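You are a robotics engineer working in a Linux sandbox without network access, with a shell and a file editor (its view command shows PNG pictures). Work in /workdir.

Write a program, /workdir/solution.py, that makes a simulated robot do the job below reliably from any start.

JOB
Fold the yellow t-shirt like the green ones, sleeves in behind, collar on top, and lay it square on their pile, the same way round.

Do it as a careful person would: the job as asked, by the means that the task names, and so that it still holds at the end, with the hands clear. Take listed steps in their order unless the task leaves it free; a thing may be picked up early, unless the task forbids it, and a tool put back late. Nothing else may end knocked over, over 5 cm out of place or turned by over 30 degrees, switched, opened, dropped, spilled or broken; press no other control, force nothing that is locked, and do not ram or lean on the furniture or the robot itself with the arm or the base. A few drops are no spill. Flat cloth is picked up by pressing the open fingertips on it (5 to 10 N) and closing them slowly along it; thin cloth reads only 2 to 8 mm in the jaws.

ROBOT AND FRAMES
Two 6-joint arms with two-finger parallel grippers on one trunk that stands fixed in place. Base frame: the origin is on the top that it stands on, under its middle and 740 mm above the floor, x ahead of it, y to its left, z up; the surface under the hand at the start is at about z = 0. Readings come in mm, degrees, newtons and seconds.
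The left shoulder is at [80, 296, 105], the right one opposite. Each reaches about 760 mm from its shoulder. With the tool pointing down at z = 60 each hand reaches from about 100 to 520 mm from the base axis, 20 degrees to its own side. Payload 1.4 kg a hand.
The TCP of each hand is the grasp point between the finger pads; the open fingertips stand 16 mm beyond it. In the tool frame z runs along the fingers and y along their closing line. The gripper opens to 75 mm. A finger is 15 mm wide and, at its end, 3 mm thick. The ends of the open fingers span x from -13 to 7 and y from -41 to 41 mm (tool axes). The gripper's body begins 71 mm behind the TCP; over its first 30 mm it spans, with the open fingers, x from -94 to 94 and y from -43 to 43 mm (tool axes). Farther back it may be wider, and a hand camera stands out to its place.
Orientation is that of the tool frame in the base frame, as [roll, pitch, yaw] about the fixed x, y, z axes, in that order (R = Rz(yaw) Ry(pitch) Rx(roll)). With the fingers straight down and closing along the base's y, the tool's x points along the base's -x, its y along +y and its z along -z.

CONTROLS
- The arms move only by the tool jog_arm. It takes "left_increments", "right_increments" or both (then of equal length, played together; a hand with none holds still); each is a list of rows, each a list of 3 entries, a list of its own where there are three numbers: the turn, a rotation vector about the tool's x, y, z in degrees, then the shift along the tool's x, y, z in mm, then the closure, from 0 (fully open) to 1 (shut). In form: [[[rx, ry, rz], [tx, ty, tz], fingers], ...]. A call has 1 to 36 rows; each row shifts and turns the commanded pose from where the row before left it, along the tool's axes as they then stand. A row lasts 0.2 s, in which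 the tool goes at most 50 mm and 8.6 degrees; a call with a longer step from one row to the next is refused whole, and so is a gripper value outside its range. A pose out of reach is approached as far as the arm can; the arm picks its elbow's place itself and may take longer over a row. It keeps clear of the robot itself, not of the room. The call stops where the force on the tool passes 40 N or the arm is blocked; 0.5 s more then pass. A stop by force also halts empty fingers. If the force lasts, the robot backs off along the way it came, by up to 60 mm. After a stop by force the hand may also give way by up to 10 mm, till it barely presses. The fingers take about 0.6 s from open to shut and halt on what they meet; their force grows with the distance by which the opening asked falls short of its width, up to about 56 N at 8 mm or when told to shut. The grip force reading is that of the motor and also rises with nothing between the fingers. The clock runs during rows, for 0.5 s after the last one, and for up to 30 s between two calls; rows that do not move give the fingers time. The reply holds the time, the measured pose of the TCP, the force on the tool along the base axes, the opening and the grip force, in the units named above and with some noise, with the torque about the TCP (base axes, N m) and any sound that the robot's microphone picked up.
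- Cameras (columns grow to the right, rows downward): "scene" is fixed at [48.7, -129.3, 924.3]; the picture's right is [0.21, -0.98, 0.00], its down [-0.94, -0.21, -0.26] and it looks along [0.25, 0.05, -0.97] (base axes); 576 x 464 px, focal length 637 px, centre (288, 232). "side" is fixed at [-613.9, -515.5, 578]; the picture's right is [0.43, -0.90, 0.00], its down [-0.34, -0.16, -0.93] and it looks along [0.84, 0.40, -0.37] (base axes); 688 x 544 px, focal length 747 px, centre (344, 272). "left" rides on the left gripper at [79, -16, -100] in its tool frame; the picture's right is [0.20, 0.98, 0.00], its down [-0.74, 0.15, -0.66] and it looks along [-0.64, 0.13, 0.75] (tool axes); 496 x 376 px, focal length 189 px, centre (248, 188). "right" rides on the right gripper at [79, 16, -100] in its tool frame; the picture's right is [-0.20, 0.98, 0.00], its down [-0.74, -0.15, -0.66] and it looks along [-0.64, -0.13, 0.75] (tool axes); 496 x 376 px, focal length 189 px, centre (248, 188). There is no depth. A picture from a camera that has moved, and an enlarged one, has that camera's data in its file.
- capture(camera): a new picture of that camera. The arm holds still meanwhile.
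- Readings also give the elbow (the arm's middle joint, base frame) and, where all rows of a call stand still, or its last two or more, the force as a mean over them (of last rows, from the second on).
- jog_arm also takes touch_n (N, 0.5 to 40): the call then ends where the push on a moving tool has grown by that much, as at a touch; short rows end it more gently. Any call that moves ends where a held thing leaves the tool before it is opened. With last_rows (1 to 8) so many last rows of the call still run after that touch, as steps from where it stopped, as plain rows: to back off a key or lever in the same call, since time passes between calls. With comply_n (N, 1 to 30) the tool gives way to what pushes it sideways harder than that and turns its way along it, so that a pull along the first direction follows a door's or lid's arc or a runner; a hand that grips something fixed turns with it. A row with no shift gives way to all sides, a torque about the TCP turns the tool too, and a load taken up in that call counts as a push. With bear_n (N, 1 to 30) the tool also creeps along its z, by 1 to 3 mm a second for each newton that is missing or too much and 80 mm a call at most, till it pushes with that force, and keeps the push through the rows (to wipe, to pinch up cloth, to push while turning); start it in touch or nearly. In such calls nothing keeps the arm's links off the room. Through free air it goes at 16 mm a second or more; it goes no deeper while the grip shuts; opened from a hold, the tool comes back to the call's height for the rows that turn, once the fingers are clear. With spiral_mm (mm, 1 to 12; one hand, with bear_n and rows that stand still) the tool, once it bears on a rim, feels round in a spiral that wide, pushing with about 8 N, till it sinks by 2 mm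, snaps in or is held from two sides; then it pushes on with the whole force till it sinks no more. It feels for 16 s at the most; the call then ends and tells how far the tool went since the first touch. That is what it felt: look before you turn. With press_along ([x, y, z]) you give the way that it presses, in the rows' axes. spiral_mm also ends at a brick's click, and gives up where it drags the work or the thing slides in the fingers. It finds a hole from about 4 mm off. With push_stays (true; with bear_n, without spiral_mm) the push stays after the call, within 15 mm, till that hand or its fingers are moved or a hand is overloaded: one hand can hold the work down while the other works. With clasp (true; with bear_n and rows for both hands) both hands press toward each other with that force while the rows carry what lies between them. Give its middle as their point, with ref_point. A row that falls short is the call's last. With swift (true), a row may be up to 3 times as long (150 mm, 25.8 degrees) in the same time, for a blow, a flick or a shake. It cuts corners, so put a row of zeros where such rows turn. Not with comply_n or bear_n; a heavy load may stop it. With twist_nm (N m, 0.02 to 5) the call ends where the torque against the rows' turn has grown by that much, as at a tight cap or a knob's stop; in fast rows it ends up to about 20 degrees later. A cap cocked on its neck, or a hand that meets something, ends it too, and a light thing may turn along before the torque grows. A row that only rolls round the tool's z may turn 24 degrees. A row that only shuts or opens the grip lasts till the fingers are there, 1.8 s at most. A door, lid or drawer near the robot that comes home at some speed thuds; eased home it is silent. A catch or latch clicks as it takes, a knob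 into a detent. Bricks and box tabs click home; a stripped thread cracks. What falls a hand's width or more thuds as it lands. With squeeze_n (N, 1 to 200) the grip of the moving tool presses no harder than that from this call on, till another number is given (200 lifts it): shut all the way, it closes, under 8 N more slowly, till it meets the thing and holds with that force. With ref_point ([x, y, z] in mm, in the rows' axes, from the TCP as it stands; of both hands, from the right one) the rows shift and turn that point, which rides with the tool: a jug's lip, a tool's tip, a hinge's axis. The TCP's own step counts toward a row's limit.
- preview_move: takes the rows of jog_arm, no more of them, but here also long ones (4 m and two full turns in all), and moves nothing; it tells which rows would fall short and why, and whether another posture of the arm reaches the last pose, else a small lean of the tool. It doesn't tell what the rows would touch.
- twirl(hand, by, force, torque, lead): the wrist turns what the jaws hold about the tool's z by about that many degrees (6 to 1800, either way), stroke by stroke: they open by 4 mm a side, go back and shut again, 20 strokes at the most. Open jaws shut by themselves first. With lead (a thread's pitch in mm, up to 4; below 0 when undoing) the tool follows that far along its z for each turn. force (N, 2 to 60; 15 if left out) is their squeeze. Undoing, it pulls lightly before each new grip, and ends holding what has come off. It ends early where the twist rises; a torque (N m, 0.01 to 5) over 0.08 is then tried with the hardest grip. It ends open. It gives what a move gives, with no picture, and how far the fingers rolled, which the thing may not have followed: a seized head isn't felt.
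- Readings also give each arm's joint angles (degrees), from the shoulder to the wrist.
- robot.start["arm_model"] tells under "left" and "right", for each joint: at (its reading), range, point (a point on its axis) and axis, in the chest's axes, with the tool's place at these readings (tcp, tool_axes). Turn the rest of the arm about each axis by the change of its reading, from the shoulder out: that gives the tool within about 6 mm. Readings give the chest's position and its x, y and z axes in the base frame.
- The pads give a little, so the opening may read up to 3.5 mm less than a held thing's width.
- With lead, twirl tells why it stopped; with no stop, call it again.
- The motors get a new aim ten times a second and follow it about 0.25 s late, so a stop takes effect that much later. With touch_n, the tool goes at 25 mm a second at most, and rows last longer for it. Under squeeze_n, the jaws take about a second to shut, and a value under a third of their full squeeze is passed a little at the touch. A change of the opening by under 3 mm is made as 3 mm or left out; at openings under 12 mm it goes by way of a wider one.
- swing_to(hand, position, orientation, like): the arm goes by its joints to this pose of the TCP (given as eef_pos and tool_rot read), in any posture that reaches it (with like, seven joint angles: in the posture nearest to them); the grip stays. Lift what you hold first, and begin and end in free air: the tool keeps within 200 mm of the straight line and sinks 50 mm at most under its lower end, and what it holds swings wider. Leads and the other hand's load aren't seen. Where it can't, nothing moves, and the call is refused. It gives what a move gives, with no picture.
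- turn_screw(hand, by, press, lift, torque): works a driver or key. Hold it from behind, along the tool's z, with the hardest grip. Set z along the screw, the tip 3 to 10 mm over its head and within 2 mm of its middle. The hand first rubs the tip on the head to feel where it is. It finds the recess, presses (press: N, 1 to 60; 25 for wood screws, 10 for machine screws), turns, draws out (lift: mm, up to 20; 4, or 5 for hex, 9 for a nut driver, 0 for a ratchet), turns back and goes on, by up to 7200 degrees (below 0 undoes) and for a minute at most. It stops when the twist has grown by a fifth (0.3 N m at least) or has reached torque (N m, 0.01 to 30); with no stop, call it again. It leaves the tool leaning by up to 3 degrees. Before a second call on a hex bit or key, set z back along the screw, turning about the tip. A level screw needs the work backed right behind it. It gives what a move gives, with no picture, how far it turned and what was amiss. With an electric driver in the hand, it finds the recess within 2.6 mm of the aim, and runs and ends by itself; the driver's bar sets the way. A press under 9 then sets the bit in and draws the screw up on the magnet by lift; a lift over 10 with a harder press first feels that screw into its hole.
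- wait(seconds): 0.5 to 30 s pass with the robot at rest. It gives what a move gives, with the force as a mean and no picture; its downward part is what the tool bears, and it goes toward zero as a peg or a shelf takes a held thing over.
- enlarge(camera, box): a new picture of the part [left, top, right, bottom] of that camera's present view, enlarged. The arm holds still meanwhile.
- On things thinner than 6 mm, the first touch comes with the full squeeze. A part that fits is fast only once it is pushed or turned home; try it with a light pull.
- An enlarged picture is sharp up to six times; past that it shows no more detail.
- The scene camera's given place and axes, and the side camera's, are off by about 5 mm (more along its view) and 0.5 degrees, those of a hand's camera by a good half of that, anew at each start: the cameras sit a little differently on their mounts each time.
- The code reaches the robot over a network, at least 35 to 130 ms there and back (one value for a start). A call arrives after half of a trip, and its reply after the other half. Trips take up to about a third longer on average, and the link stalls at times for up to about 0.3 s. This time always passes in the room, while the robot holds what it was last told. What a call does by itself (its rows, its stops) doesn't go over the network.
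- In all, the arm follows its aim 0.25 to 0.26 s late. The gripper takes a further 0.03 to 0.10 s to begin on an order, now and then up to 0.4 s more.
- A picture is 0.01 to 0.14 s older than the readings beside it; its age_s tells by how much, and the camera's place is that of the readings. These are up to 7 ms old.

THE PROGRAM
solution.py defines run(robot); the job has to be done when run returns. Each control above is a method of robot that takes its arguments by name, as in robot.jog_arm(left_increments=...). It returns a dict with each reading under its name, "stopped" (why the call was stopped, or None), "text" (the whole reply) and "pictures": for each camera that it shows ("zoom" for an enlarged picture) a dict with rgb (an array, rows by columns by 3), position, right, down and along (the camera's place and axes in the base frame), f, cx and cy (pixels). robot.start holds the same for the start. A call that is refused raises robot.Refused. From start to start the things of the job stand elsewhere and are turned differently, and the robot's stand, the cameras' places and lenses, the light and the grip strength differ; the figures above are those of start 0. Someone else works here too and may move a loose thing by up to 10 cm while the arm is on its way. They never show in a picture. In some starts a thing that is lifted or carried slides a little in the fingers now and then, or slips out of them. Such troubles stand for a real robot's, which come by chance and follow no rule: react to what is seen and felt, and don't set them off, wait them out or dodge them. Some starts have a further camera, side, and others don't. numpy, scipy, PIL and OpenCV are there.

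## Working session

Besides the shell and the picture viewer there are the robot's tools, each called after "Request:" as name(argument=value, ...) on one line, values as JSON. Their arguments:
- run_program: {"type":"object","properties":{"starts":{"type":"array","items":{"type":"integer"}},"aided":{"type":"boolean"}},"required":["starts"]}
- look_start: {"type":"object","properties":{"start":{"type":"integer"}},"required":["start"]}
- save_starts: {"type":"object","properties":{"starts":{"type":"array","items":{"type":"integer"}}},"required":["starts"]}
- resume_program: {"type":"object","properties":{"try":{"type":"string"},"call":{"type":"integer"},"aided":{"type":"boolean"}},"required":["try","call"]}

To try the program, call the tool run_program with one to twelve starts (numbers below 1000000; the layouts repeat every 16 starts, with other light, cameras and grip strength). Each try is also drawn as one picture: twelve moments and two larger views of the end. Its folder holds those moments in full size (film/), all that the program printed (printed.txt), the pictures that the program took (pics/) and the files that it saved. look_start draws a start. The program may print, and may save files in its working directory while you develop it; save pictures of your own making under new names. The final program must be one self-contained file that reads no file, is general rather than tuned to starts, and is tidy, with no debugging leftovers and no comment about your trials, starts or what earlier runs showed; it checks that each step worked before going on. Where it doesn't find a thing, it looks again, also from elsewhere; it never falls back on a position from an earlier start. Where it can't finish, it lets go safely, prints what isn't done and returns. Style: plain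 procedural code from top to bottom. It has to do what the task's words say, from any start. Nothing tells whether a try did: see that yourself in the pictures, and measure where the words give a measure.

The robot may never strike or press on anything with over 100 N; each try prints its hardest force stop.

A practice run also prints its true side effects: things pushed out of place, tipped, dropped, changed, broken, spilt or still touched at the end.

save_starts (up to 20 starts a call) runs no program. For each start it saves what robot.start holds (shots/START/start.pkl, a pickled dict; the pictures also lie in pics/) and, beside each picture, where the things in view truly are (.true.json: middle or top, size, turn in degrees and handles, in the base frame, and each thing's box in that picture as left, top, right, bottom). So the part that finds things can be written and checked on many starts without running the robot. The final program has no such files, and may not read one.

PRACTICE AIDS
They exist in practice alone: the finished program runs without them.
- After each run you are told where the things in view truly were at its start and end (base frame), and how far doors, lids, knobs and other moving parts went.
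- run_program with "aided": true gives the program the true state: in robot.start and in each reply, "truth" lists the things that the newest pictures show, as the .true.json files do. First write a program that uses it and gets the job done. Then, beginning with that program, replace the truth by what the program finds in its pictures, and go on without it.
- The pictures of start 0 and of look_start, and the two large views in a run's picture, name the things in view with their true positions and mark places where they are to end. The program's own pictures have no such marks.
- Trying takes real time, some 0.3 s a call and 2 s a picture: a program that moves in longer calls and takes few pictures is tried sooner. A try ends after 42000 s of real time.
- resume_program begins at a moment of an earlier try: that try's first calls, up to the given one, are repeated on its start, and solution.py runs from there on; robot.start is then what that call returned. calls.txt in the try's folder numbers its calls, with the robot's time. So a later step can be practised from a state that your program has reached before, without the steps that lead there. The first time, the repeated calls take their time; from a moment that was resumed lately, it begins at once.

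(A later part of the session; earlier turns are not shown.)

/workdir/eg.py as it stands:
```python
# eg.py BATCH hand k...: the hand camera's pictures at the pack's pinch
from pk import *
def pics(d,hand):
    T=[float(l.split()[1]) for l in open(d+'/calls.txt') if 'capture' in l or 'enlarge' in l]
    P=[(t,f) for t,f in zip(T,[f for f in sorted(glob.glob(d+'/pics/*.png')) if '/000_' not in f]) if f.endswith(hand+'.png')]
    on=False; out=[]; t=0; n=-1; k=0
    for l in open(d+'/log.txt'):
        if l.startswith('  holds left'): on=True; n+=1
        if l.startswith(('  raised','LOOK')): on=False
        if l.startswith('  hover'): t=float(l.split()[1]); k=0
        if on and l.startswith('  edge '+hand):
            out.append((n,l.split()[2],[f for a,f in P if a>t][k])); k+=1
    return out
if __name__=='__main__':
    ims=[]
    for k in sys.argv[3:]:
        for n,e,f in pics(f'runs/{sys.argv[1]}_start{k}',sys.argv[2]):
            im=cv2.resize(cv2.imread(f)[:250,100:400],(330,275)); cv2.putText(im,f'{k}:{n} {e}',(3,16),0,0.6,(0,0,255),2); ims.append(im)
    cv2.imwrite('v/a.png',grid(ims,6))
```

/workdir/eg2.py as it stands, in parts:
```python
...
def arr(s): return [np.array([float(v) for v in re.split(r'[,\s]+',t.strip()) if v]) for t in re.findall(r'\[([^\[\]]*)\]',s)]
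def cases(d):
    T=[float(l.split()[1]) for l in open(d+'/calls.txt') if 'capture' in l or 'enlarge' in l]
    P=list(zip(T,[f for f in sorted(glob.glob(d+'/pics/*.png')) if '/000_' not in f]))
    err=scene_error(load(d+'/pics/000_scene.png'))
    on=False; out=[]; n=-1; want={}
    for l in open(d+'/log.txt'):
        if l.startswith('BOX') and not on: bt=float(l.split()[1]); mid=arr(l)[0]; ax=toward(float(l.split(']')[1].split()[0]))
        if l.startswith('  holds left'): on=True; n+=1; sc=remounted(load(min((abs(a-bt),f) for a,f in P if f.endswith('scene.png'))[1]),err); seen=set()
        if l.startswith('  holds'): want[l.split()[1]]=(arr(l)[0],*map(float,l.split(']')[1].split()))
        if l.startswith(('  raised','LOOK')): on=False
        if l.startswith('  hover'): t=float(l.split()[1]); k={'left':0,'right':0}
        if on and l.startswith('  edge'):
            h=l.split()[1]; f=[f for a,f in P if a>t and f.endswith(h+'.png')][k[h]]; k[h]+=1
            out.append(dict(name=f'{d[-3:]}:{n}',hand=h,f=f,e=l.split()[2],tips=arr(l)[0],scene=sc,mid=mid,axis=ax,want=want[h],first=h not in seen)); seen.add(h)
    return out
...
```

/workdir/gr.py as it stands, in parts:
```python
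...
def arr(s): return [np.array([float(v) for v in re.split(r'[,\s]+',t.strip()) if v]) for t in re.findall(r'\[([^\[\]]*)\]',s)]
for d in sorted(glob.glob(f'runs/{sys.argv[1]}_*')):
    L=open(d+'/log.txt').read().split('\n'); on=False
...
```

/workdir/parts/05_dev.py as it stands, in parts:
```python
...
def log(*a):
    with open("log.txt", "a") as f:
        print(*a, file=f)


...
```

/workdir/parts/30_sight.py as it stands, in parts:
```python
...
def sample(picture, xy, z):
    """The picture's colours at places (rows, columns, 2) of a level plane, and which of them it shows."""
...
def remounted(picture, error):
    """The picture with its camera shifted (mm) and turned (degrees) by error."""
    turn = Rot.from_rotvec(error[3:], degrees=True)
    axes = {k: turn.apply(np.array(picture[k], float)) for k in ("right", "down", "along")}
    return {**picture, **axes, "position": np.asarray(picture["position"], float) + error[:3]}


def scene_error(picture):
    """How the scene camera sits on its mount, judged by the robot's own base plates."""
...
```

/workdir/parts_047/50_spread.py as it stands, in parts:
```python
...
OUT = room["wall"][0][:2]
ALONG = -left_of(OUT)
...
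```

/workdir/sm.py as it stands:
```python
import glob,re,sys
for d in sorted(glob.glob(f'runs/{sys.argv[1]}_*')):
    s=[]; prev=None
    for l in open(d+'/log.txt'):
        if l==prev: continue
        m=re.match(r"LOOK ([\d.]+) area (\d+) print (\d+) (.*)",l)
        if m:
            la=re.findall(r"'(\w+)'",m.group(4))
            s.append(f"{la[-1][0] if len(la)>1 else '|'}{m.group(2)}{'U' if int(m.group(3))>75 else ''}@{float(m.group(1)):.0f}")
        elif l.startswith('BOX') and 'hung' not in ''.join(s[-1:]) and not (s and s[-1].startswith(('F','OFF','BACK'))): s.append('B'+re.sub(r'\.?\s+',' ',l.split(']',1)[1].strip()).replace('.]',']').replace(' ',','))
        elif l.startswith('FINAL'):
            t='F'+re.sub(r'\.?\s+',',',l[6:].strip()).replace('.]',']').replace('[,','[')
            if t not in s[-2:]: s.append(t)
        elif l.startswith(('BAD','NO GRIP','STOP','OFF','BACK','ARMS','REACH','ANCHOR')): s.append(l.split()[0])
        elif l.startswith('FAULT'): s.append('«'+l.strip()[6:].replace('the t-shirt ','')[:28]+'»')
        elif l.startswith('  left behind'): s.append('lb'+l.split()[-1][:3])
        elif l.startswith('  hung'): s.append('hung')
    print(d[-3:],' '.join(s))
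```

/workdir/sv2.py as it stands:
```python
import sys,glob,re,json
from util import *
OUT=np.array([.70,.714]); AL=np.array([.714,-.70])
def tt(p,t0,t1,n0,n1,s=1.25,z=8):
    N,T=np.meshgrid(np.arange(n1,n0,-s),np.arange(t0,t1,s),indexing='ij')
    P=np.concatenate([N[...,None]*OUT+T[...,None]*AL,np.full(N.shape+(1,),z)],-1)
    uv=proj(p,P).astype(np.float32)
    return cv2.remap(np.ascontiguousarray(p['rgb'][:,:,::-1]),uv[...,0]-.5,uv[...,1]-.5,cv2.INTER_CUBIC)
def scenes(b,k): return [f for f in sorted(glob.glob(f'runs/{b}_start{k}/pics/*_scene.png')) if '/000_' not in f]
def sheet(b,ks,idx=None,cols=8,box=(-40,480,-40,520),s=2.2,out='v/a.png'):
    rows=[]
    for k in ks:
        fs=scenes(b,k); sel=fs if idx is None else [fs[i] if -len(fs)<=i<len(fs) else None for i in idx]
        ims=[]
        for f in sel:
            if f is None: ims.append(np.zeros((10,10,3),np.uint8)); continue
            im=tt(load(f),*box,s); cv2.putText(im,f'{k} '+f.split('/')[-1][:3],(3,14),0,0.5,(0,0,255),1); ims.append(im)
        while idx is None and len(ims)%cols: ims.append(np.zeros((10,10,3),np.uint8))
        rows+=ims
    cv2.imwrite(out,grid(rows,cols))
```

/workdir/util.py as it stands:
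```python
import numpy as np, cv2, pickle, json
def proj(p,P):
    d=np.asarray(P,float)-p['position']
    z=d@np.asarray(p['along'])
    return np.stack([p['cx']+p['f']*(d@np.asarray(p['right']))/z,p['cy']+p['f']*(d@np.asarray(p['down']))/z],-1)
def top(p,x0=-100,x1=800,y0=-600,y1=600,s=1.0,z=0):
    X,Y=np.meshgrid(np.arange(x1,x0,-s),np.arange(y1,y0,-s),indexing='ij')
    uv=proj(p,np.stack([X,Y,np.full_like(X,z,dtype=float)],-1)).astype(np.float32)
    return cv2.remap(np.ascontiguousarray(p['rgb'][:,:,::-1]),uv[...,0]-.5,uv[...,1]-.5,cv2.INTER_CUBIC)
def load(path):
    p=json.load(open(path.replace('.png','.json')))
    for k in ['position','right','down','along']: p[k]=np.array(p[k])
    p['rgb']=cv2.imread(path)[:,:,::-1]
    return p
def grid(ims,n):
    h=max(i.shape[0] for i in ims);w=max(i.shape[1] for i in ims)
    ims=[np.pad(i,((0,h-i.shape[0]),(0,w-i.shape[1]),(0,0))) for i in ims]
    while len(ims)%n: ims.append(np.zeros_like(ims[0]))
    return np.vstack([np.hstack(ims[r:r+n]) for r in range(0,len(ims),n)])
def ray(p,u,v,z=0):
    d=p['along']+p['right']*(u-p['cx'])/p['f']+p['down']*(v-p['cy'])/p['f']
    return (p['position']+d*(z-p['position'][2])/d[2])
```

```bash
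cd /workdir; python sm.py 048 | cut -c1-260; python gr.py '048' | cut -c1-220; grep -h SIDEVIEW runs/048*/log.txt | cut -c1-150; cat pk.py | head -30; python pk.py 048 10 160 162 163 164 165 168 169 172 174 175 166 173
```

```text
160 |30@2 d108@40 h134@61 ARMS B50,[233,192],0.98,16 lb-48 hung F[2,-10],3,[219,201],green,2 «176.3 None»
162 |30@3 d84@38 e86U@58 e103U@91 e94@112 e90@145 h130U@165 t85@190 d71@222 e87@248
163 |30@2 d99@41 h135@61 B49,[220,198],0.99,11 lb-4. B60,[198,209],0.9,11 «171.7 is not on the pile» |37U@175 d105U@232 h135U@252
164 |30@2 d56@19 d73@62 e99@102 h131U@122 t95@138 h123@158 h125@178 e103@205 NO h103@205 NO h103@205 d73@235
165 |31@2 d99@41 h136@60 B48,[226,190],0.95,17 lb-26 hung F[-4,11],7,[216,196],green,0 «184.8 None»
166 |30@3 d112@38 h133@59 ARMS B45,[220,205],0.97,11 lb-12 hung F[-19,-2],-16,[190,212],green,34 «207.0 is not folded neatly t» |40@221 BACK
168 |30@3 d88@35 h128@56 ARMS B52,[220,212],0.93,13 BAD |43U@131 d101@164 h124@184 h141@204
169 |30@2 REACH d98U@35 e91@62 h130@81 B39,[219,198],0.98,16 lb-31 hung F[6,1],0,[222,211],green,4 «198.5 a part of sticks out» |40@213 d73@245
172 |30@2 d99@34 h138@55 STOP STOP ARMS B56,[218,201],0.96,12 lb-36 hung F[-8,-18],12,[209,192],green,22 «189.0 is not the same way ro» |44@204 d102@250
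173 |31@3 d101@33 h132@54 ARMS B44,[216,201],0.98,10 lb-14 hung F[-8,3],1,[206,214],green,0 «205.5 is not folded neatly t» |43@220 d63@251 BACK
174 |30@2 d97@48 h133@69 ARMS B45,[219,188],0.97,14 lb-24 hung F[5,9],10,[211,199],green,11 «202.8 does not lie square on» |46@217
175 |30@2 d99@32 h135@52 ARMS ARMS B49,[222,196],0.97,8 lb-26 hung F[-3,5],1,[213,203],green,0 «183.5 None»
048_160 [233 192] l hem[52,91] 46/93 r hem[44,-91] 46/94 e10 e-4 e12 P[40,43] g7.0 r133dz2 h127dz17 l131dz27  [ 2 -10.] 3 [219 201.] green 2
048_165 [226 190] l hem[49,80] 43/83 r hem[46,-88] 43/92 e10 e-0 e10 P[39,38] g4.2 r125dz-1 h115dz4 l125dz12  [-4 11.] 7 [216 196.] green 0
048_166 [220 205] l hem[63,92] 57/101 r hem[49,-103] 43/106 e1 e0 e16 e9 P[50,40] g0.0 e12 P[34,-81] g1.6 r141dz3 h131dz10 l139dz-23  [-19 -2.] -16 [190 212.] green 34
048_169 [219 198] l hem[35,107] 40/103 r hem[54,-72] 48/97 e-0 e11 P[34,58] g6.8 r147dz4 h141dz8 l147dz8  [6 1.] 0 [222 211.] green 4
048_172 [218 201] l hem[65,94] 59/96 r hem[42,-101] 39/103 e12 e-1 e13 P[53,55] g6.7 e-7 e13 P[41,31] g5.8 r132dz3 h119dz7 l124dz-10  [ -8 -18.] 12 [209 192.] green 22
048_173 [216 201] l hem[57,86] 51/93 r hem[50,-96] 44/101 e3 e10 e12 P[42,40] g5.1 r147dz4 h138dz20 l148dz-5  [-8 3.] 1 [206 214.] green 0
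048_174 [219 188] l hem[61,88] 55/90 r hem[56,-93] 50/94 e13 e4 P[49,50] g2.7 e11 P[43,-66] g4.8 r135dz5 h123dz11 l131dz24  [5 9.] 10 [211 199.] green 11
048_175 [222 196] l hem[59,89] 53/93 r hem[43,-86] 41/93 e13 e5 P[47,50] g6.3 r144dz11 h144dz10 l142dz1  [-3 5.] 1 [213 203.] green 0
SIDEVIEW 7 89 [-156, -11, -3, -3, 0, 1, 0, 2, 5, 5, 5, 7, 6, 4, 4, 2, -13, -15, -18, -57, -151]
SIDEVIEW 27 -302 [-56, -31, -17, -3, 5, 13, 19, 26, 25, 16, 5, -9, -37, -63, -78]
SIDEVIEW 3 100 [-101, -15, -6, -2, 0, 1, 1, 1, 2, 2, 1, 1, 2, 0, -2, -2, -8, -13, -14]
SIDEVIEW 7 94 [-33, -11, -6, -4, 0, 2, 4, 5, 6, 5, 7, 5, 5, 2, -29, -94, -107, -116, -146]
SIDEVIEW 22 91 [-51, -11, -5, -3, -1, 1, 3, 4, 9, 21, 21, 11, 5, 4, 0, -3, -7, -6, -10, -15]
SIDEVIEW 9 109 [-158, -93, -45, -13, 7, 9, 6, 2, 1, 0, 0, -2, -1, 2, 4, 4, 3, -2, -22, -33, -48]
SIDEVIEW 12 108 [-145, -101, -56, -1, 12, 10, 8, 7, 10, 12, 12, 9, 7, -2, -7, -18, -22, -27, -35]
SIDEVIEW 10 83 [-156, -57, -6, 5, 7, 10, 7, 7, 8, 3, 0, -1, -4, -2, 0, 3, -4, -23, -26]
SIDEVIEW 4 106 [-76, -3, -1, 0, 0, 0, 2, 2, 3, 3, 2, 1, 1, 1, 3, -12, -13, -15]
# pk.py BATCH starts: per attempt: flat, strip, lifted, pack, views on the pile
from ov import *
from sv2 import tt
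import os
def events(d):
    T=[float(l.split()[1]) for l in open(d+'/calls.txt') if 'capture' in l or 'enlarge' in l]
    P=list(zip(T,[f for f in sorted(glob.glob(d+'/pics/*.png')) if '/000_' not in f]))
    def at(t,cam): return min((abs(a-t),f) for a,f in P if f.endswith(cam+'.png'))[1]
    L=open(d+'/log.txt').read().split('\n'); out=[]; x=None; seen=set(); onpile=False
    for i,l in enumerate(L):
        if l.startswith('LOOK'): look=float(l.split()[1]); onpile=False; first=True
        if l.startswith('STRIP'):
            if first: out.append(None); out.append(('S',at(look,'scene'))); first=False
            strip=float(l.split()[1])
        if l.startswith('  lifted'): out.append(('S',at(strip,'scene'))); out.append(('S',at(float(l.split()[1]),'scene')))
        if l.startswith('PILE'): x=[float(v) for v in l.split('[')[1].split(']')[0].split()]
        if l.startswith('  hung'): onpile=True
        if l.startswith('BACK'): onpile=None
        if l.startswith('BOX') and onpile is not None:
            t=float(l.split()[1])
            if t in seen: continue
            seen.add(t); out.append(('v',at(t,'right'),x) if onpile else ('s',at(t,'scene')))
    return out
if __name__=='__main__':
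    cols=int(sys.argv[2]); size=min(2000//cols,340); ims=[]
    for k in sys.argv[3:]:
        d=f'runs/{sys.argv[1]}_start{k}'
        for e in events(d):
            if e is None:
                while len(ims)%cols: ims.append(np.zeros((size,size,3),np.uint8))
```

View /workdir/v/a.png

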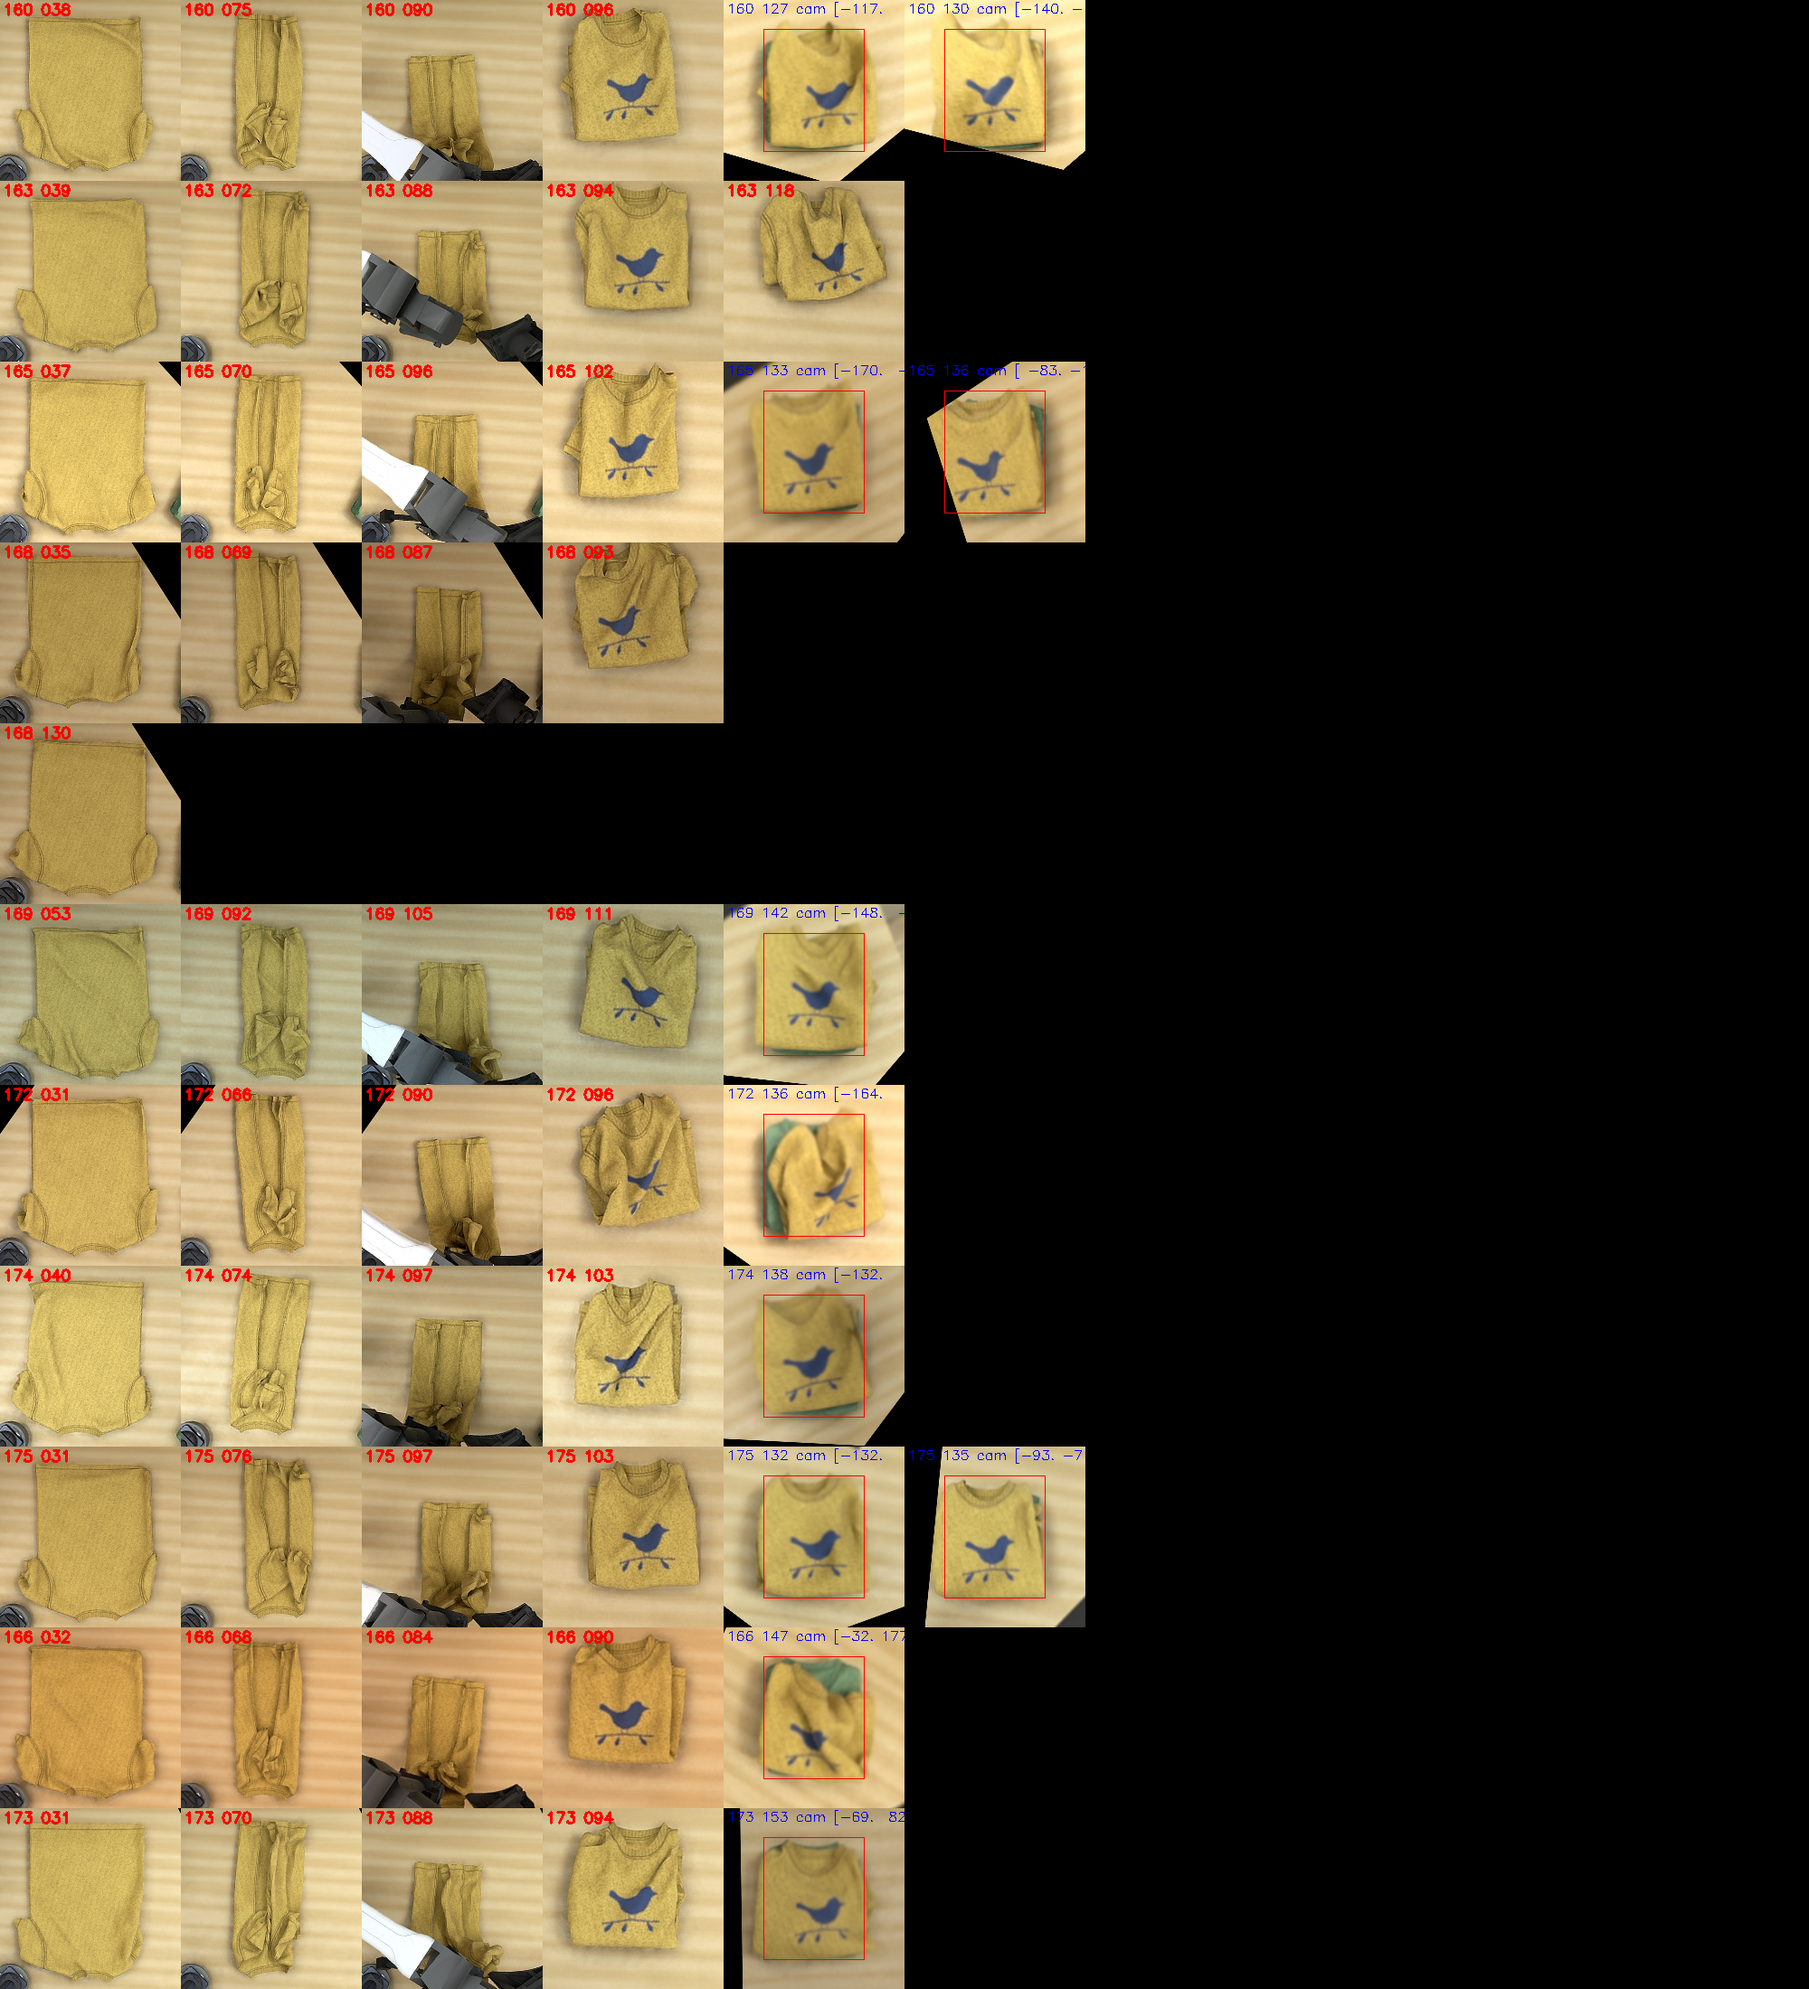

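```bash
cd /workdir && grep -h -B1 "^ARMS\|^STOP\|^REACH" runs/048*/log.txt | grep -v truth | cut -c1-200; grep -c ^ARMS runs/047*/log.txt | tr '\n' ' '; grep -h -A14 "holds left" runs/048_start{160,175,165}/log.txt | grep -v "truth\|PILE" | cut -c1-170
```

```text
  pinch 120.7 r [205,-143,4,5,5,44] e[2,-1,14] gap 3.5
ARMS 19.0 1 10 [[142, -85, 29, 37, 4, 15], [207, -144, 13, 2, 16, 44]]
--
  pinch 116.1 r [212,-151,2,6,5,45] e[3,1,14] gap 2.4
ARMS 19.0 1 13 [[130, -87, 28, 33, -1, 12], [212, -153, 9, 0, 16, 44]]
--
  pinch 118.0 r [217,-131,4,4,5,46] e[-1,-4,14] gap 2.7
ARMS -4.0 1 14 [[126, -89, 27, 34, 1, 12], [220, -128, 7, -1, 13, 44]]
--
  pinch 21.8 l [288,99,7,2,-1,-84] e[1,-5,17] gap 3.2
REACH right -3.1 [555.   4. 375.  72.   0.  -8.   1.]
--
  hover 99.6 l [125,-97,31,0,5,9] e[-3,9,9] gap 44.1
STOP None ["row 2 (row 2: the arm would meet the robot's body; short by 5.0 mm and 0.0 degrees)"] [([127.0, -107.0, 10.0], [-0.2, -0.9, 3.3])]
--
  hover 106.4 l [132,-103,33,1,5,9] e[0,3,11] gap 49.9
STOP None ["row 2 (row 2: the arm would meet the robot's body; short by 5.0 mm and 0.0 degrees)"] [([132.0, -108.0, 11.0], [0.9, -1.0, 3.0])]
--
  pinch 120.8 r [227,-158,4,5,5,36] e[4,-1,15] gap 3.5
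ARMS 13.0 1 11 [[156, -106, 29, 37, 4, 12], [226, -158, 11, -1, 15, 35]]
--
  pinch 121.5 r [219,-151,2,6,5,48] e[2,-2,13] gap 3.4
ARMS 19.0 1 12 [[137, -78, 28, 35, 0, 15], [220, -150, 9, 1, 14, 48]]
--
  pinch 141.1 r [209,-140,3,6,5,53] e[2,1,15] gap 2.7
ARMS 21.0 0 10 [[150, -73, 26, 42, -2, 17], [208, -142, 2, 4, 11, 52]]
--
  pinch 121.8 r [217,-169,0,4,4,39] e[-1,-5,11] gap 1.9
ARMS 21.0 1 3 [[156, -107, 20, 47, -8, 12], [218, -164, 12, 4, 5, 39]]
--
  pinch 129.8 r [215,-153,1,4,5,39] e[-2,-3,9] gap 3.3
ARMS 4.0 1 12 [[155, -106, 28, 37, 4, 14], [219, -149, 11, -2, 16, 38]]
runs/047_start134/log.txt:2 runs/047_start144/log.txt:2 runs/047_start145/log.txt:0 runs/047_start146/log.txt:5 runs/047_start147/log.txt:1 runs/047_start148/log.txt:1 runs/047_start149/log.txt:0 runs/047_start150/log.txt:0 runs/047_start151/log.txt:1 runs/047_start154/log.txt:0 runs/047_start155/log.txt:0 runs/047_start157/log.txt:0   holds left [52. 91.] 46 93
  holds right [ 44. -91.] 46 94
  hover 147.1 l [275,146,20,12,-3,-76] e[-12,11,-2] gap 50.4 r [417,23,37,16,18,-10] e[-1,-7,8] gap 51.8
  edge left 10.5 [291. 136.   9.]
  edge right -4.5 [422.  28.  10.]
  edge right 12.5 [406.  34.  10.]
  pinch 153.4 l [315,105,8,19,-4,-78] e[8,-6,16] gap 4.5 r [396,52,10,21,19,-9] e[19,5,25] gap 7.0
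  raised 157.2 l [218,26,168,72,19,-10] e[-3,-1,-7] gap 4.2 r [327,-51,166,27,52,-60] e[2,3,-9] gap 6.6
  left behind -48.52277979004698
  hung 160.9 l [300,-397,234,85,9,-3] e[-1,0,10] gap 4.2 r [362,-508,217,37,51,-58] e[-5,4,-7] gap 6.6
  laid 164.8 l [462,-321,102,72,-6,-74] e[4,2,16] gap 3.8 r [525,-436,75,11,18,-55] e[-7,7,2] gap 6.3
--
  holds left [59. 89.] 53 93
  holds right [ 43. -86.] 41 93
  hover 156.4 l [300,131,25,13,-3,-75] e[-9,8,3] gap 54.0 r [426,-3,38,15,18,-12] e[-5,-12,10] gap 53.6
  edge left 13.5 [314. 123.   8.]
  edge right 5.5 [436.   7.  12.]
  pinch 159.8 l [333,97,5,18,-5,-76] e[4,-2,15] gap 5.9 r [419,29,12,20,20,-11] e[15,5,25] gap 6.3
  raised 163.6 l [242,9,175,73,16,-9] e[-2,-5,0] gap 4.4 r [357,-77,164,27,51,-60] e[4,3,-11] gap 4.8
  left behind -26.96787946684341
  hung 167.1 l [332,-404,229,93,14,-4] e[-2,4,7] gap 4.4 r [438,-502,219,35,51,-62] e[-3,1,-3] gap 4.4
  laid 171.0 l [447,-280,67,59,9,-82] e[-2,-3,-18] gap 4.4 r [552,-376,66,13,18,-66] e[-6,3,-8] gap 4.4
--
  holds left [49. 80.] 43 83
  holds right [ 46. -88.] 43 92
  hover 155.1 l [288,140,24,12,-3,-74] e[-9,11,2] gap 51.8 r [412,19,38,14,17,-7] e[-3,-8,10] gap 51.0
  edge left 10.5 [302. 130.   5.]
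  edge right -0.5 [417.  24.  12.]
  edge right 10.5 [405.  29.  12.]
  pinch 160.8 l [321,103,2,18,-4,-75] e[8,-2,15] gap 7.0 r [396,45,10,18,18,-7] e[16,-1,23] gap 4.2
  raised 164.6 l [225,23,165,71,16,-8] e[-2,-1,-10] gap 6.6 r [324,-54,166,27,51,-59] e[2,2,-9] gap 4.0
  left behind -26.74456456105474
  hung 167.8 l [331,-286,221,73,-7,1] e[1,2,4] gap 6.5 r [364,-396,217,37,49,-56] e[-4,9,0] gap 3.9
  laid 171.8 l [490,-248,91,60,-11,-64] e[-1,0,7] gap 6.3 r [531,-366,79,14,21,-34] e[-8,3,6] gap 3.9
```

```bash
cd /workdir && python tr.py 048 | cut -c1-220; ls runs/048_start160/film | head -20; python - <<'E'
import cv2,glob,numpy as np
from util import grid
ims=[]
for k in (160,165,175):
    im=cv2.imread(f'runs/048_start{k}/film.png'); print(im.shape)
    ims.append(im[im.shape[0]*55//100:])
cv2.imwrite('v/a.png',np.vstack([cv2.resize(i,(1500,int(i.shape[0]*1500/i.shape[1]))) for i in ims]))
E
```

```text
048_160 [  2. -10.] 3 [219. 201.]  | crease [[-98, -107], [-102, 77]] collar [[109, -78], [105, 64]] neck [101.  17.] top 88 pile err [  7. -10.] -1
048_160 [  2. -10.] 3 [219. 201.]  | crease [[-98, -107], [-102, 77]] collar [[109, -78], [105, 64]] neck [101.  17.] top 88 pile err [  7. -10.] -1
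048_165 [-4. 11.] 7 [216. 196.]  | crease [[-102, -89], [-116, 88]] collar [[110, -66], [78, 99]] neck [96. 16.] top 81 pile err [4. 1.] -1
048_165 [-4. 11.] 7 [216. 196.]  | crease [[-102, -89], [-116, 88]] collar [[110, -66], [78, 99]] neck [96. 16.] top 81 pile err [4. 1.] -1
048_166 [-19.  -2.] -16 [190. 212.]  | crease [[-121, -74], [-94, 106]] collar [[39, -96], [88, 75]] neck [55. -6.] top 112 pile err [-14.  -8.] 2
048_169 [6. 1.] 0 [222. 211.]  | crease [[-100, -93], [-96, 104]] collar [[113, -80], [112, 85]] neck [102.  -2.] top 83 pile err [11.  4.] -4
048_172 [ -8. -18.] 12 [209. 192.]  | crease [[-76, -137], [-130, 47]] collar [[81, -107], [58, 57]] neck [61. 13.] top 91 pile err [ 6. -6.] 1
048_173 [-8.  3.] 1 [206. 214.]  | crease [[-103, -117], [-121, 106]] collar [[87, -73], [74, 95]] neck [86. -4.] top 90 pile err [-11.   5.] 2
048_174 [5. 9.] 10 [211. 199.]  | crease [[-76, -109], [-111, 73]] collar [[116, -48], [91, 99]] neck [104.  39.] top 88 pile err [ 7. -2.] 0
048_175 [-3.  5.] 1 [213. 203.]  | crease [[-107, -99], [-103, 101]] collar [[103, -67], [94, 76]] neck [93. 12.] top 82 pile err [0. 0.] -1
048_175 [-3.  5.] 1 [213. 203.]  | crease [[-107, -99], [-103, 101]] collar [[103, -67], [94, 76]] neck [93. 12.] top 82 pile err [0. 0.] -1
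00_0s.png
01_15s.png
02_33s.png
03_46s.png
04_61s.png
05_74s.png
06_85s.png
07_98s.png
08_111s.png
09_133s.png
10_157s.png
11_180s.png
(1000, 1280, 3)
(1000, 1280, 3)
(1000, 1280, 3)
```

View /workdir/v/a.png

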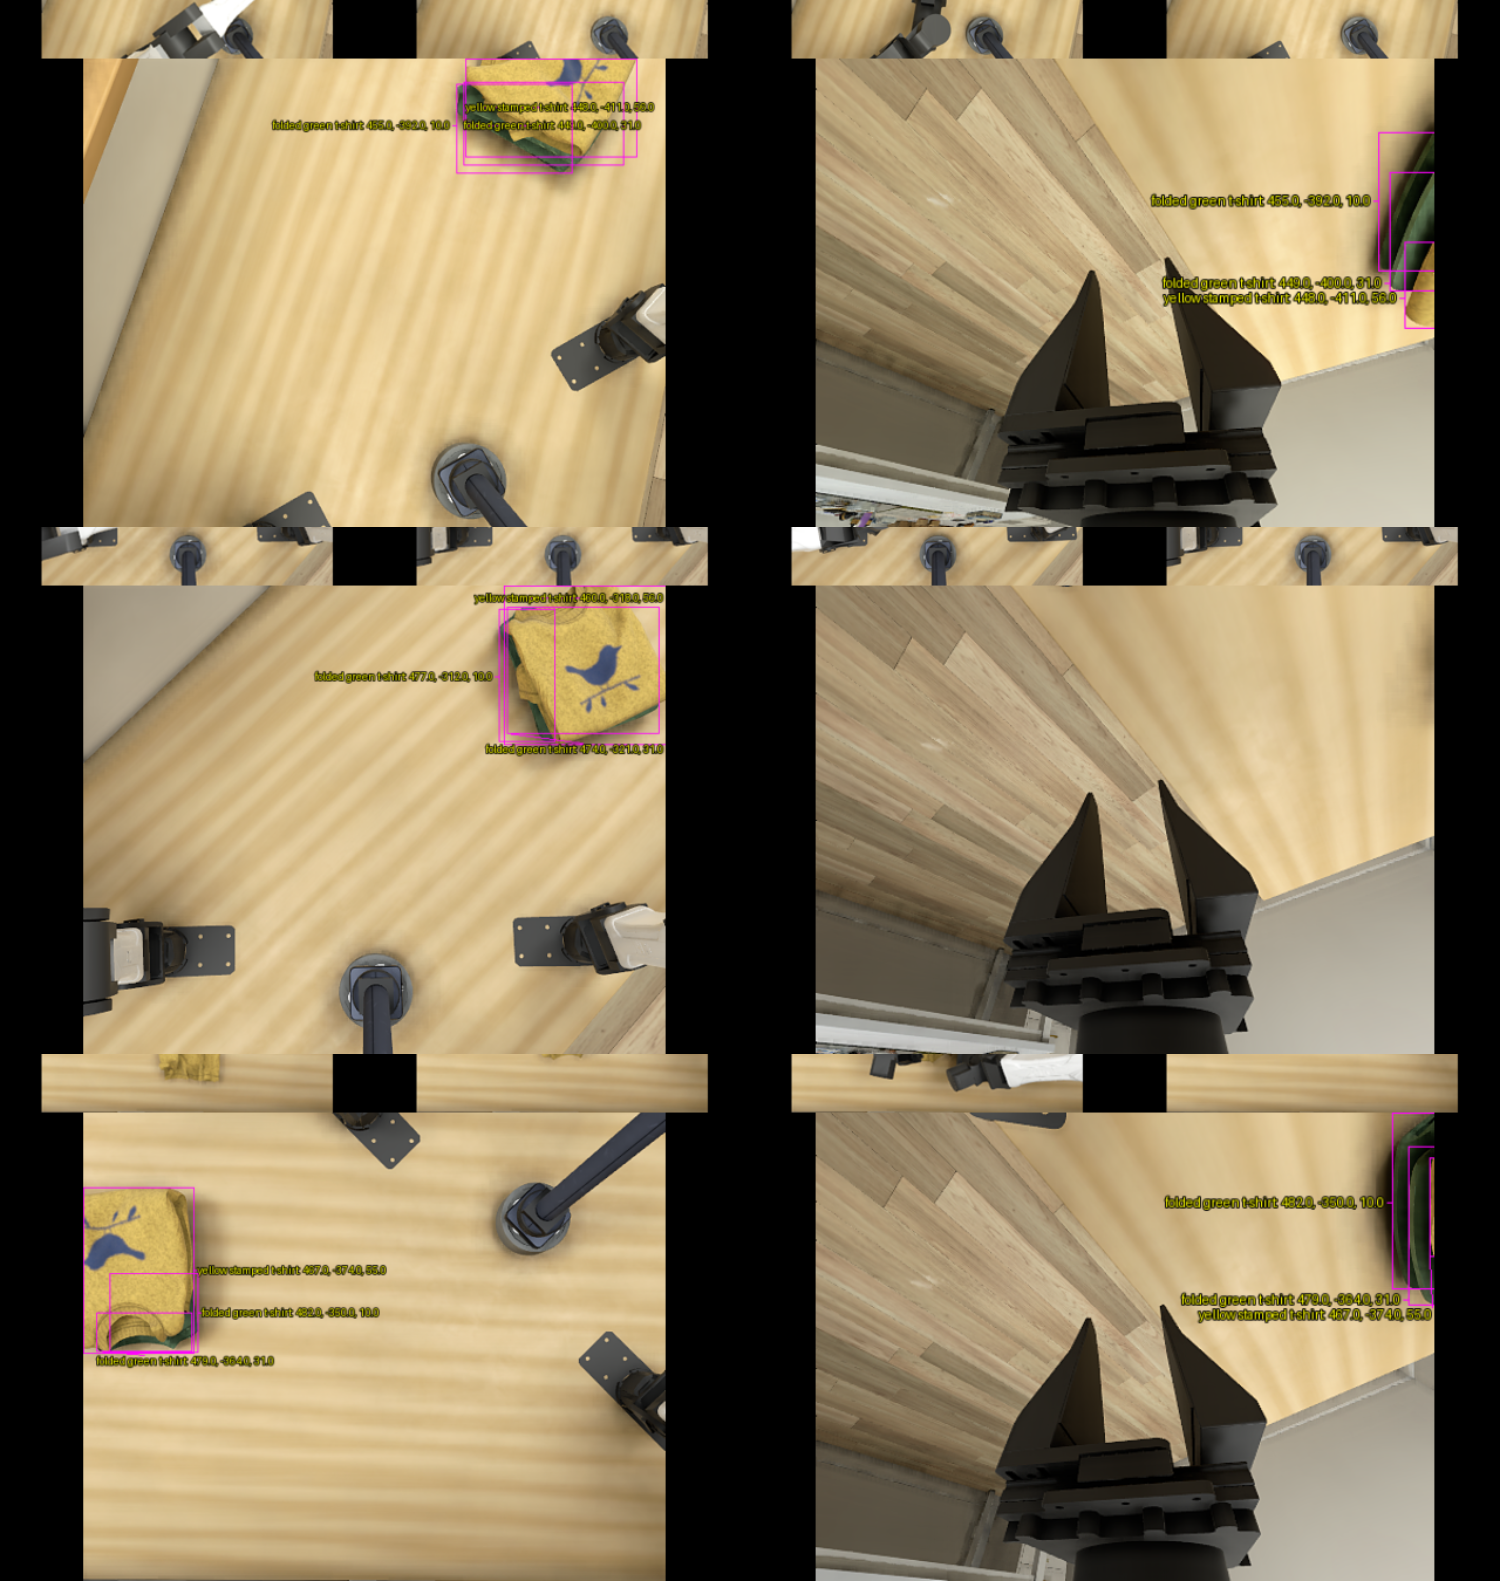

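```bash
cd /workdir && cat > sh2.py <<'E'
# sh2.py BATCHGLOB: shoulder pinch numbers and pictures (strip's collar end with holds, pack)
from eg2 import *
from pk import events
ims=[]
for d in sorted(glob.glob(f'runs/{sys.argv[1]}_*')):
    if len(sys.argv)>2 and d[-3:] not in sys.argv[2:]: continue
    L=open(d+'/log.txt').read().split('\n'); err=scene_error(load(d+'/pics/000_scene.png'))
    T=[float(l.split()[1]) for l in open(d+'/calls.txt') if 'capture' in l or 'enlarge' in l]
    P=list(zip(T,[f for f in sorted(glob.glob(d+'/pics/*.png')) if '/000_' not in f]))
    def at(t,cam): return remounted(load(min((abs(a-t),f) for a,f in P if f.endswith(cam+'.png'))[1]),err)
    TN=np.array([ALONG,OUT])
    for i,l in enumerate(L):
        if l.startswith('STRIP'): ts=float(l.split()[1]); pin={}; es=[]
        if l.startswith('  edge') and 'es' in dir(): es.append(l.split()[1][0]+l.split()[2][:-2])
        if l.startswith('  pinch') and 'pin' in dir(): pin[l.split()[2]]=(arr(l)[0],float(l.split()[-1]))
        if l.startswith('  lifted'): lf=arr(l)
        if l.startswith('  half'):
            hf=arr(l); b=next((m for m in L[i:] if m.startswith('BOX')),None)
            if b is None: continue
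            tb=float(b.split()[1]); top=[json.loads(m.split()[1])[3] for m in L[i:L.index(b)] if m.startswith('   truth')]
            sep=lambda a,b: round(np.linalg.norm(a[:2]-b[:2]))
            print(d[5:].replace('start',''),es,'gaps',pin['l'][1],pin['r'][1],'pinch',(TN@pin['l'][0][:2]).round(),(TN@pin['r'][0][:2]).round(),'sep',sep(pin['l'][0],pin['r'][0]),sep(lf[0],lf[2]),sep(hf[0],hf[2]),'half',(TN@hf[0][:2]).round(),(TN@hf[2][:2]).round(),hf[0][2],hf[2][2],'top',top[-1:])
            for p,c,pts in ((at(ts,'scene'),(213,90),[pin['l'][0],pin['r'][0]]),(at(tb,'scene'),(213,250),[hf[0],hf[2]])):
                A,B=np.meshgrid(c[1]+np.arange(140,-140,-1.2),c[0]+np.arange(-125,125,1.2),indexing='ij'); col,sh=sample(p,np.stack([B,A],-1)@TN,18.)
                im=np.ascontiguousarray((col*sh[...,None])[...,::-1].astype(np.uint8))
                for q in pts: t,n=TN@q[:2]; cv2.circle(im,(int((t-c[0]+125)/1.2),int((c[1]+140-n)/1.2)),3,(0,0,255),1)
                cv2.putText(im,d[5:8]+' '+d[-3:],(3,12),0,0.45,(0,0,255),1); ims.append(im)
cv2.imwrite('v/a.png',grid(ims,8))
E
python sh2.py '04[78]' | cut -c1-200
```

```text
047_134 ['l11', 'r-0'] gaps 3.1 2.5 pinch [179.  39.] [287.  37.] sep 107 112 107 half [170. 329.] [278. 327.] 44.0 44.0 top [44]
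047_134 ['l10', 'r-4', 'r8'] gaps 3.4 3.1 pinch [160.  34.] [265.  40.] sep 105 106 110 half [157. 334.] [267. 337.] 42.0 48.0 top [37]
047_144 ['l7', 'r-0'] gaps 2.5 2.8 pinch [162.  30.] [267.  28.] sep 105 101 114 half [159. 331.] [273. 323.] 29.0 41.0 top [43]
047_144 ['l7', 'r2'] gaps 2.8 3.1 pinch [163.  42.] [272.  57.] sep 110 114 114 half [188. 331.] [300. 353.] 45.0 45.0 top [53]
047_145 ['l5', 'r-7', 'r13', 'r7'] gaps 5.4 2.7 pinch [121.  48.] [233.  35.] sep 113 116 119 half [135. 358.] [253. 343.] 41.0 48.0 top [38]
047_145 ['l0', 'r0'] gaps 3.4 2.7 pinch [161.  46.] [271.  42.] sep 110 110 120 half [153. 347.] [273. 340.] 44.0 50.0 top [42]
047_146 ['l16', 'r-2', 'r6'] gaps 3.3 3.3 pinch [147.  42.] [251.  47.] sep 104 107 112 half [169. 355.] [280. 364.] 43.0 50.0 top [37]
047_146 ['l19', 'l7', 'r-4', 'r4'] gaps 2.4 2.8 pinch [198.  32.] [306.  71.] sep 115 114 118 half [188. 333.] [294. 384.] 45.0 47.0 top [51]
047_147 ['l-0', 'r9'] gaps 2.9 2.9 pinch [162.  41.] [269.  50.] sep 108 109 111 half [166. 325.] [277. 333.] 42.0 41.0 top [42]
047_147 ['l3', 'r6'] gaps 3.2 2.7 pinch [145.  48.] [262.  54.] sep 118 116 132 half [177. 334.] [308. 352.] 33.0 46.0 top [47]
047_148 ['l3', 'r5'] gaps 3.0 3.0 pinch [181.  38.] [300.  54.] sep 120 120 123 half [184. 341.] [304. 365.] 44.0 49.0 top [52]
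047_149 ['l-6', 'l1', 'l-9', 'l5', 'r2'] gaps 2.7 3.0 pinch [161.  53.] [254.  38.] sep 94 90 89 half [192. 362.] [278. 342.] 43.0 46.0 top [49]
047_150 ['l6', 'r-6', 'r8'] gaps 4.3 3.3 pinch [146.  54.] [247.  46.] sep 101 98 107 half [132. 338.] [238. 327.] 39.0 43.0 top [41]
047_150 ['l9', 'r-9', 'r7'] gaps 4.3 3.0 pinch [150.  83.] [262.  63.] sep 113 111 109 half [151. 370.] [258. 350.] 41.0 35.0 top [46]
047_151 ['l6', 'r-2', 'r8'] gaps 3.0 2.6 pinch [152.  49.] [251.  41.] sep 99 96 107 half [154. 357.] [261. 351.] 42.0 50.0 top [40]
047_154 ['l0', 'l3', 'r-0'] gaps 3.0 2.6 pinch [140.  45.] [254.  38.] sep 114 118 113 half [161. 355.] [273. 337.] 42.0 43.0 top [43]
047_154 ['l0', 'l9', 'r-0'] gaps 3.1 2.8 pinch [166.  29.] [277.  36.] sep 111 100 112 half [169. 334.] [282. 332.] 28.0 45.0 top [44]
047_155 ['l-1', 'l7', 'r4'] gaps 3.6 2.9 pinch [141.  53.] [250.  45.] sep 109 104 117 half [149. 351.] [266. 345.] 41.0 48.0 top [47]
047_155 ['l-2', 'l3', 'r4'] gaps 3.2 3.4 pinch [117.  59.] [211.  43.] sep 95 96 96 half [146. 351.] [240. 336.] 44.0 36.0 top [41]
047_157 ['l10', 'r9'] gaps 3.7 3.0 pinch [163.  42.] [280.  38.] sep 117 113 122 half [175. 338.] [297. 334.] 44.0 41.0 top [45]
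047_157 ['l7', 'r10'] gaps 3.3 4.1 pinch [157.  61.] [279.  52.] sep 123 118 126 half [177. 353.] [303. 349.] 43.0 51.0 top [43]
048_160 ['l3', 'r-14', 'r6'] gaps 2.4 3.5 pinch [155.  36.] [246.  41.] sep 91 87 96 half [151. 341.] [247. 344.] 41.0 47.0 top [41]
048_163 ['l0', 'r-2', 'r8'] gaps 3.1 2.8 pinch [162.  58.] [278.  52.] sep 115 115 115 half [162. 355.] [277. 357.] 43.0 53.0 top [50]
048_165 ['l-9', 'l6', 'l-14', 'l2', 'r-4', 'r6'] gaps 2.9 3.1 pinch [160.  45.] [248.  32.] sep 89 90 93 half [173. 358.] [263. 337.] 42.0 48.0 top [44]
048_166 ['l13', 'l10', 'r0'] gaps 2.4 2.4 pinch [147.  26.] [257.  41.] sep 111 113 116 half [153. 339.] [269. 347.] 32.0 47.0 top [39]
048_168 ['l13', 'l7', 'r-9', 'r6'] gaps 3.0 2.7 pinch [148.  22.] [247.  58.] sep 105 103 105 half [161. 343.] [255. 390.] 44.0 36.0 top [50]
048_169 ['l7', 'r1'] gaps 4.7 2.5 pinch [155.  56.] [279.  30.] sep 127 127 125 half [163. 351.] [285. 326.] 42.0 52.0 top [47]
048_172 ['l7', 'l8', 'r-4', 'r8'] gaps 2.6 3.5 pinch [175.  30.] [273.  46.] sep 99 92 94 half [184. 333.] [277. 343.] 41.0 51.0 top [62]
048_173 ['l13', 'l9', 'r20', 'r7'] gaps 3.3 3.4 pinch [147.  37.] [262.  45.] sep 116 115 119 half [163. 328.] [282. 331.] 42.0 48.0 top [43]
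048_174 ['l-11', 'l9', 'l-5', 'l3', 'r0'] gaps 2.5 2.7 pinch [151.  50.] [247.  46.] sep 96 93 99 half [184. 347.] [282. 337.] 41.0 47.0 top [56]
048_175 ['l-0', 'r1', 'r-2', 'r5'] gaps 2.6 3.3 pinch [181.  31.] [261.  41.] sep 81 78 80 half [186. 335.] [263. 354.] 45.0 45.0 top [43]
```

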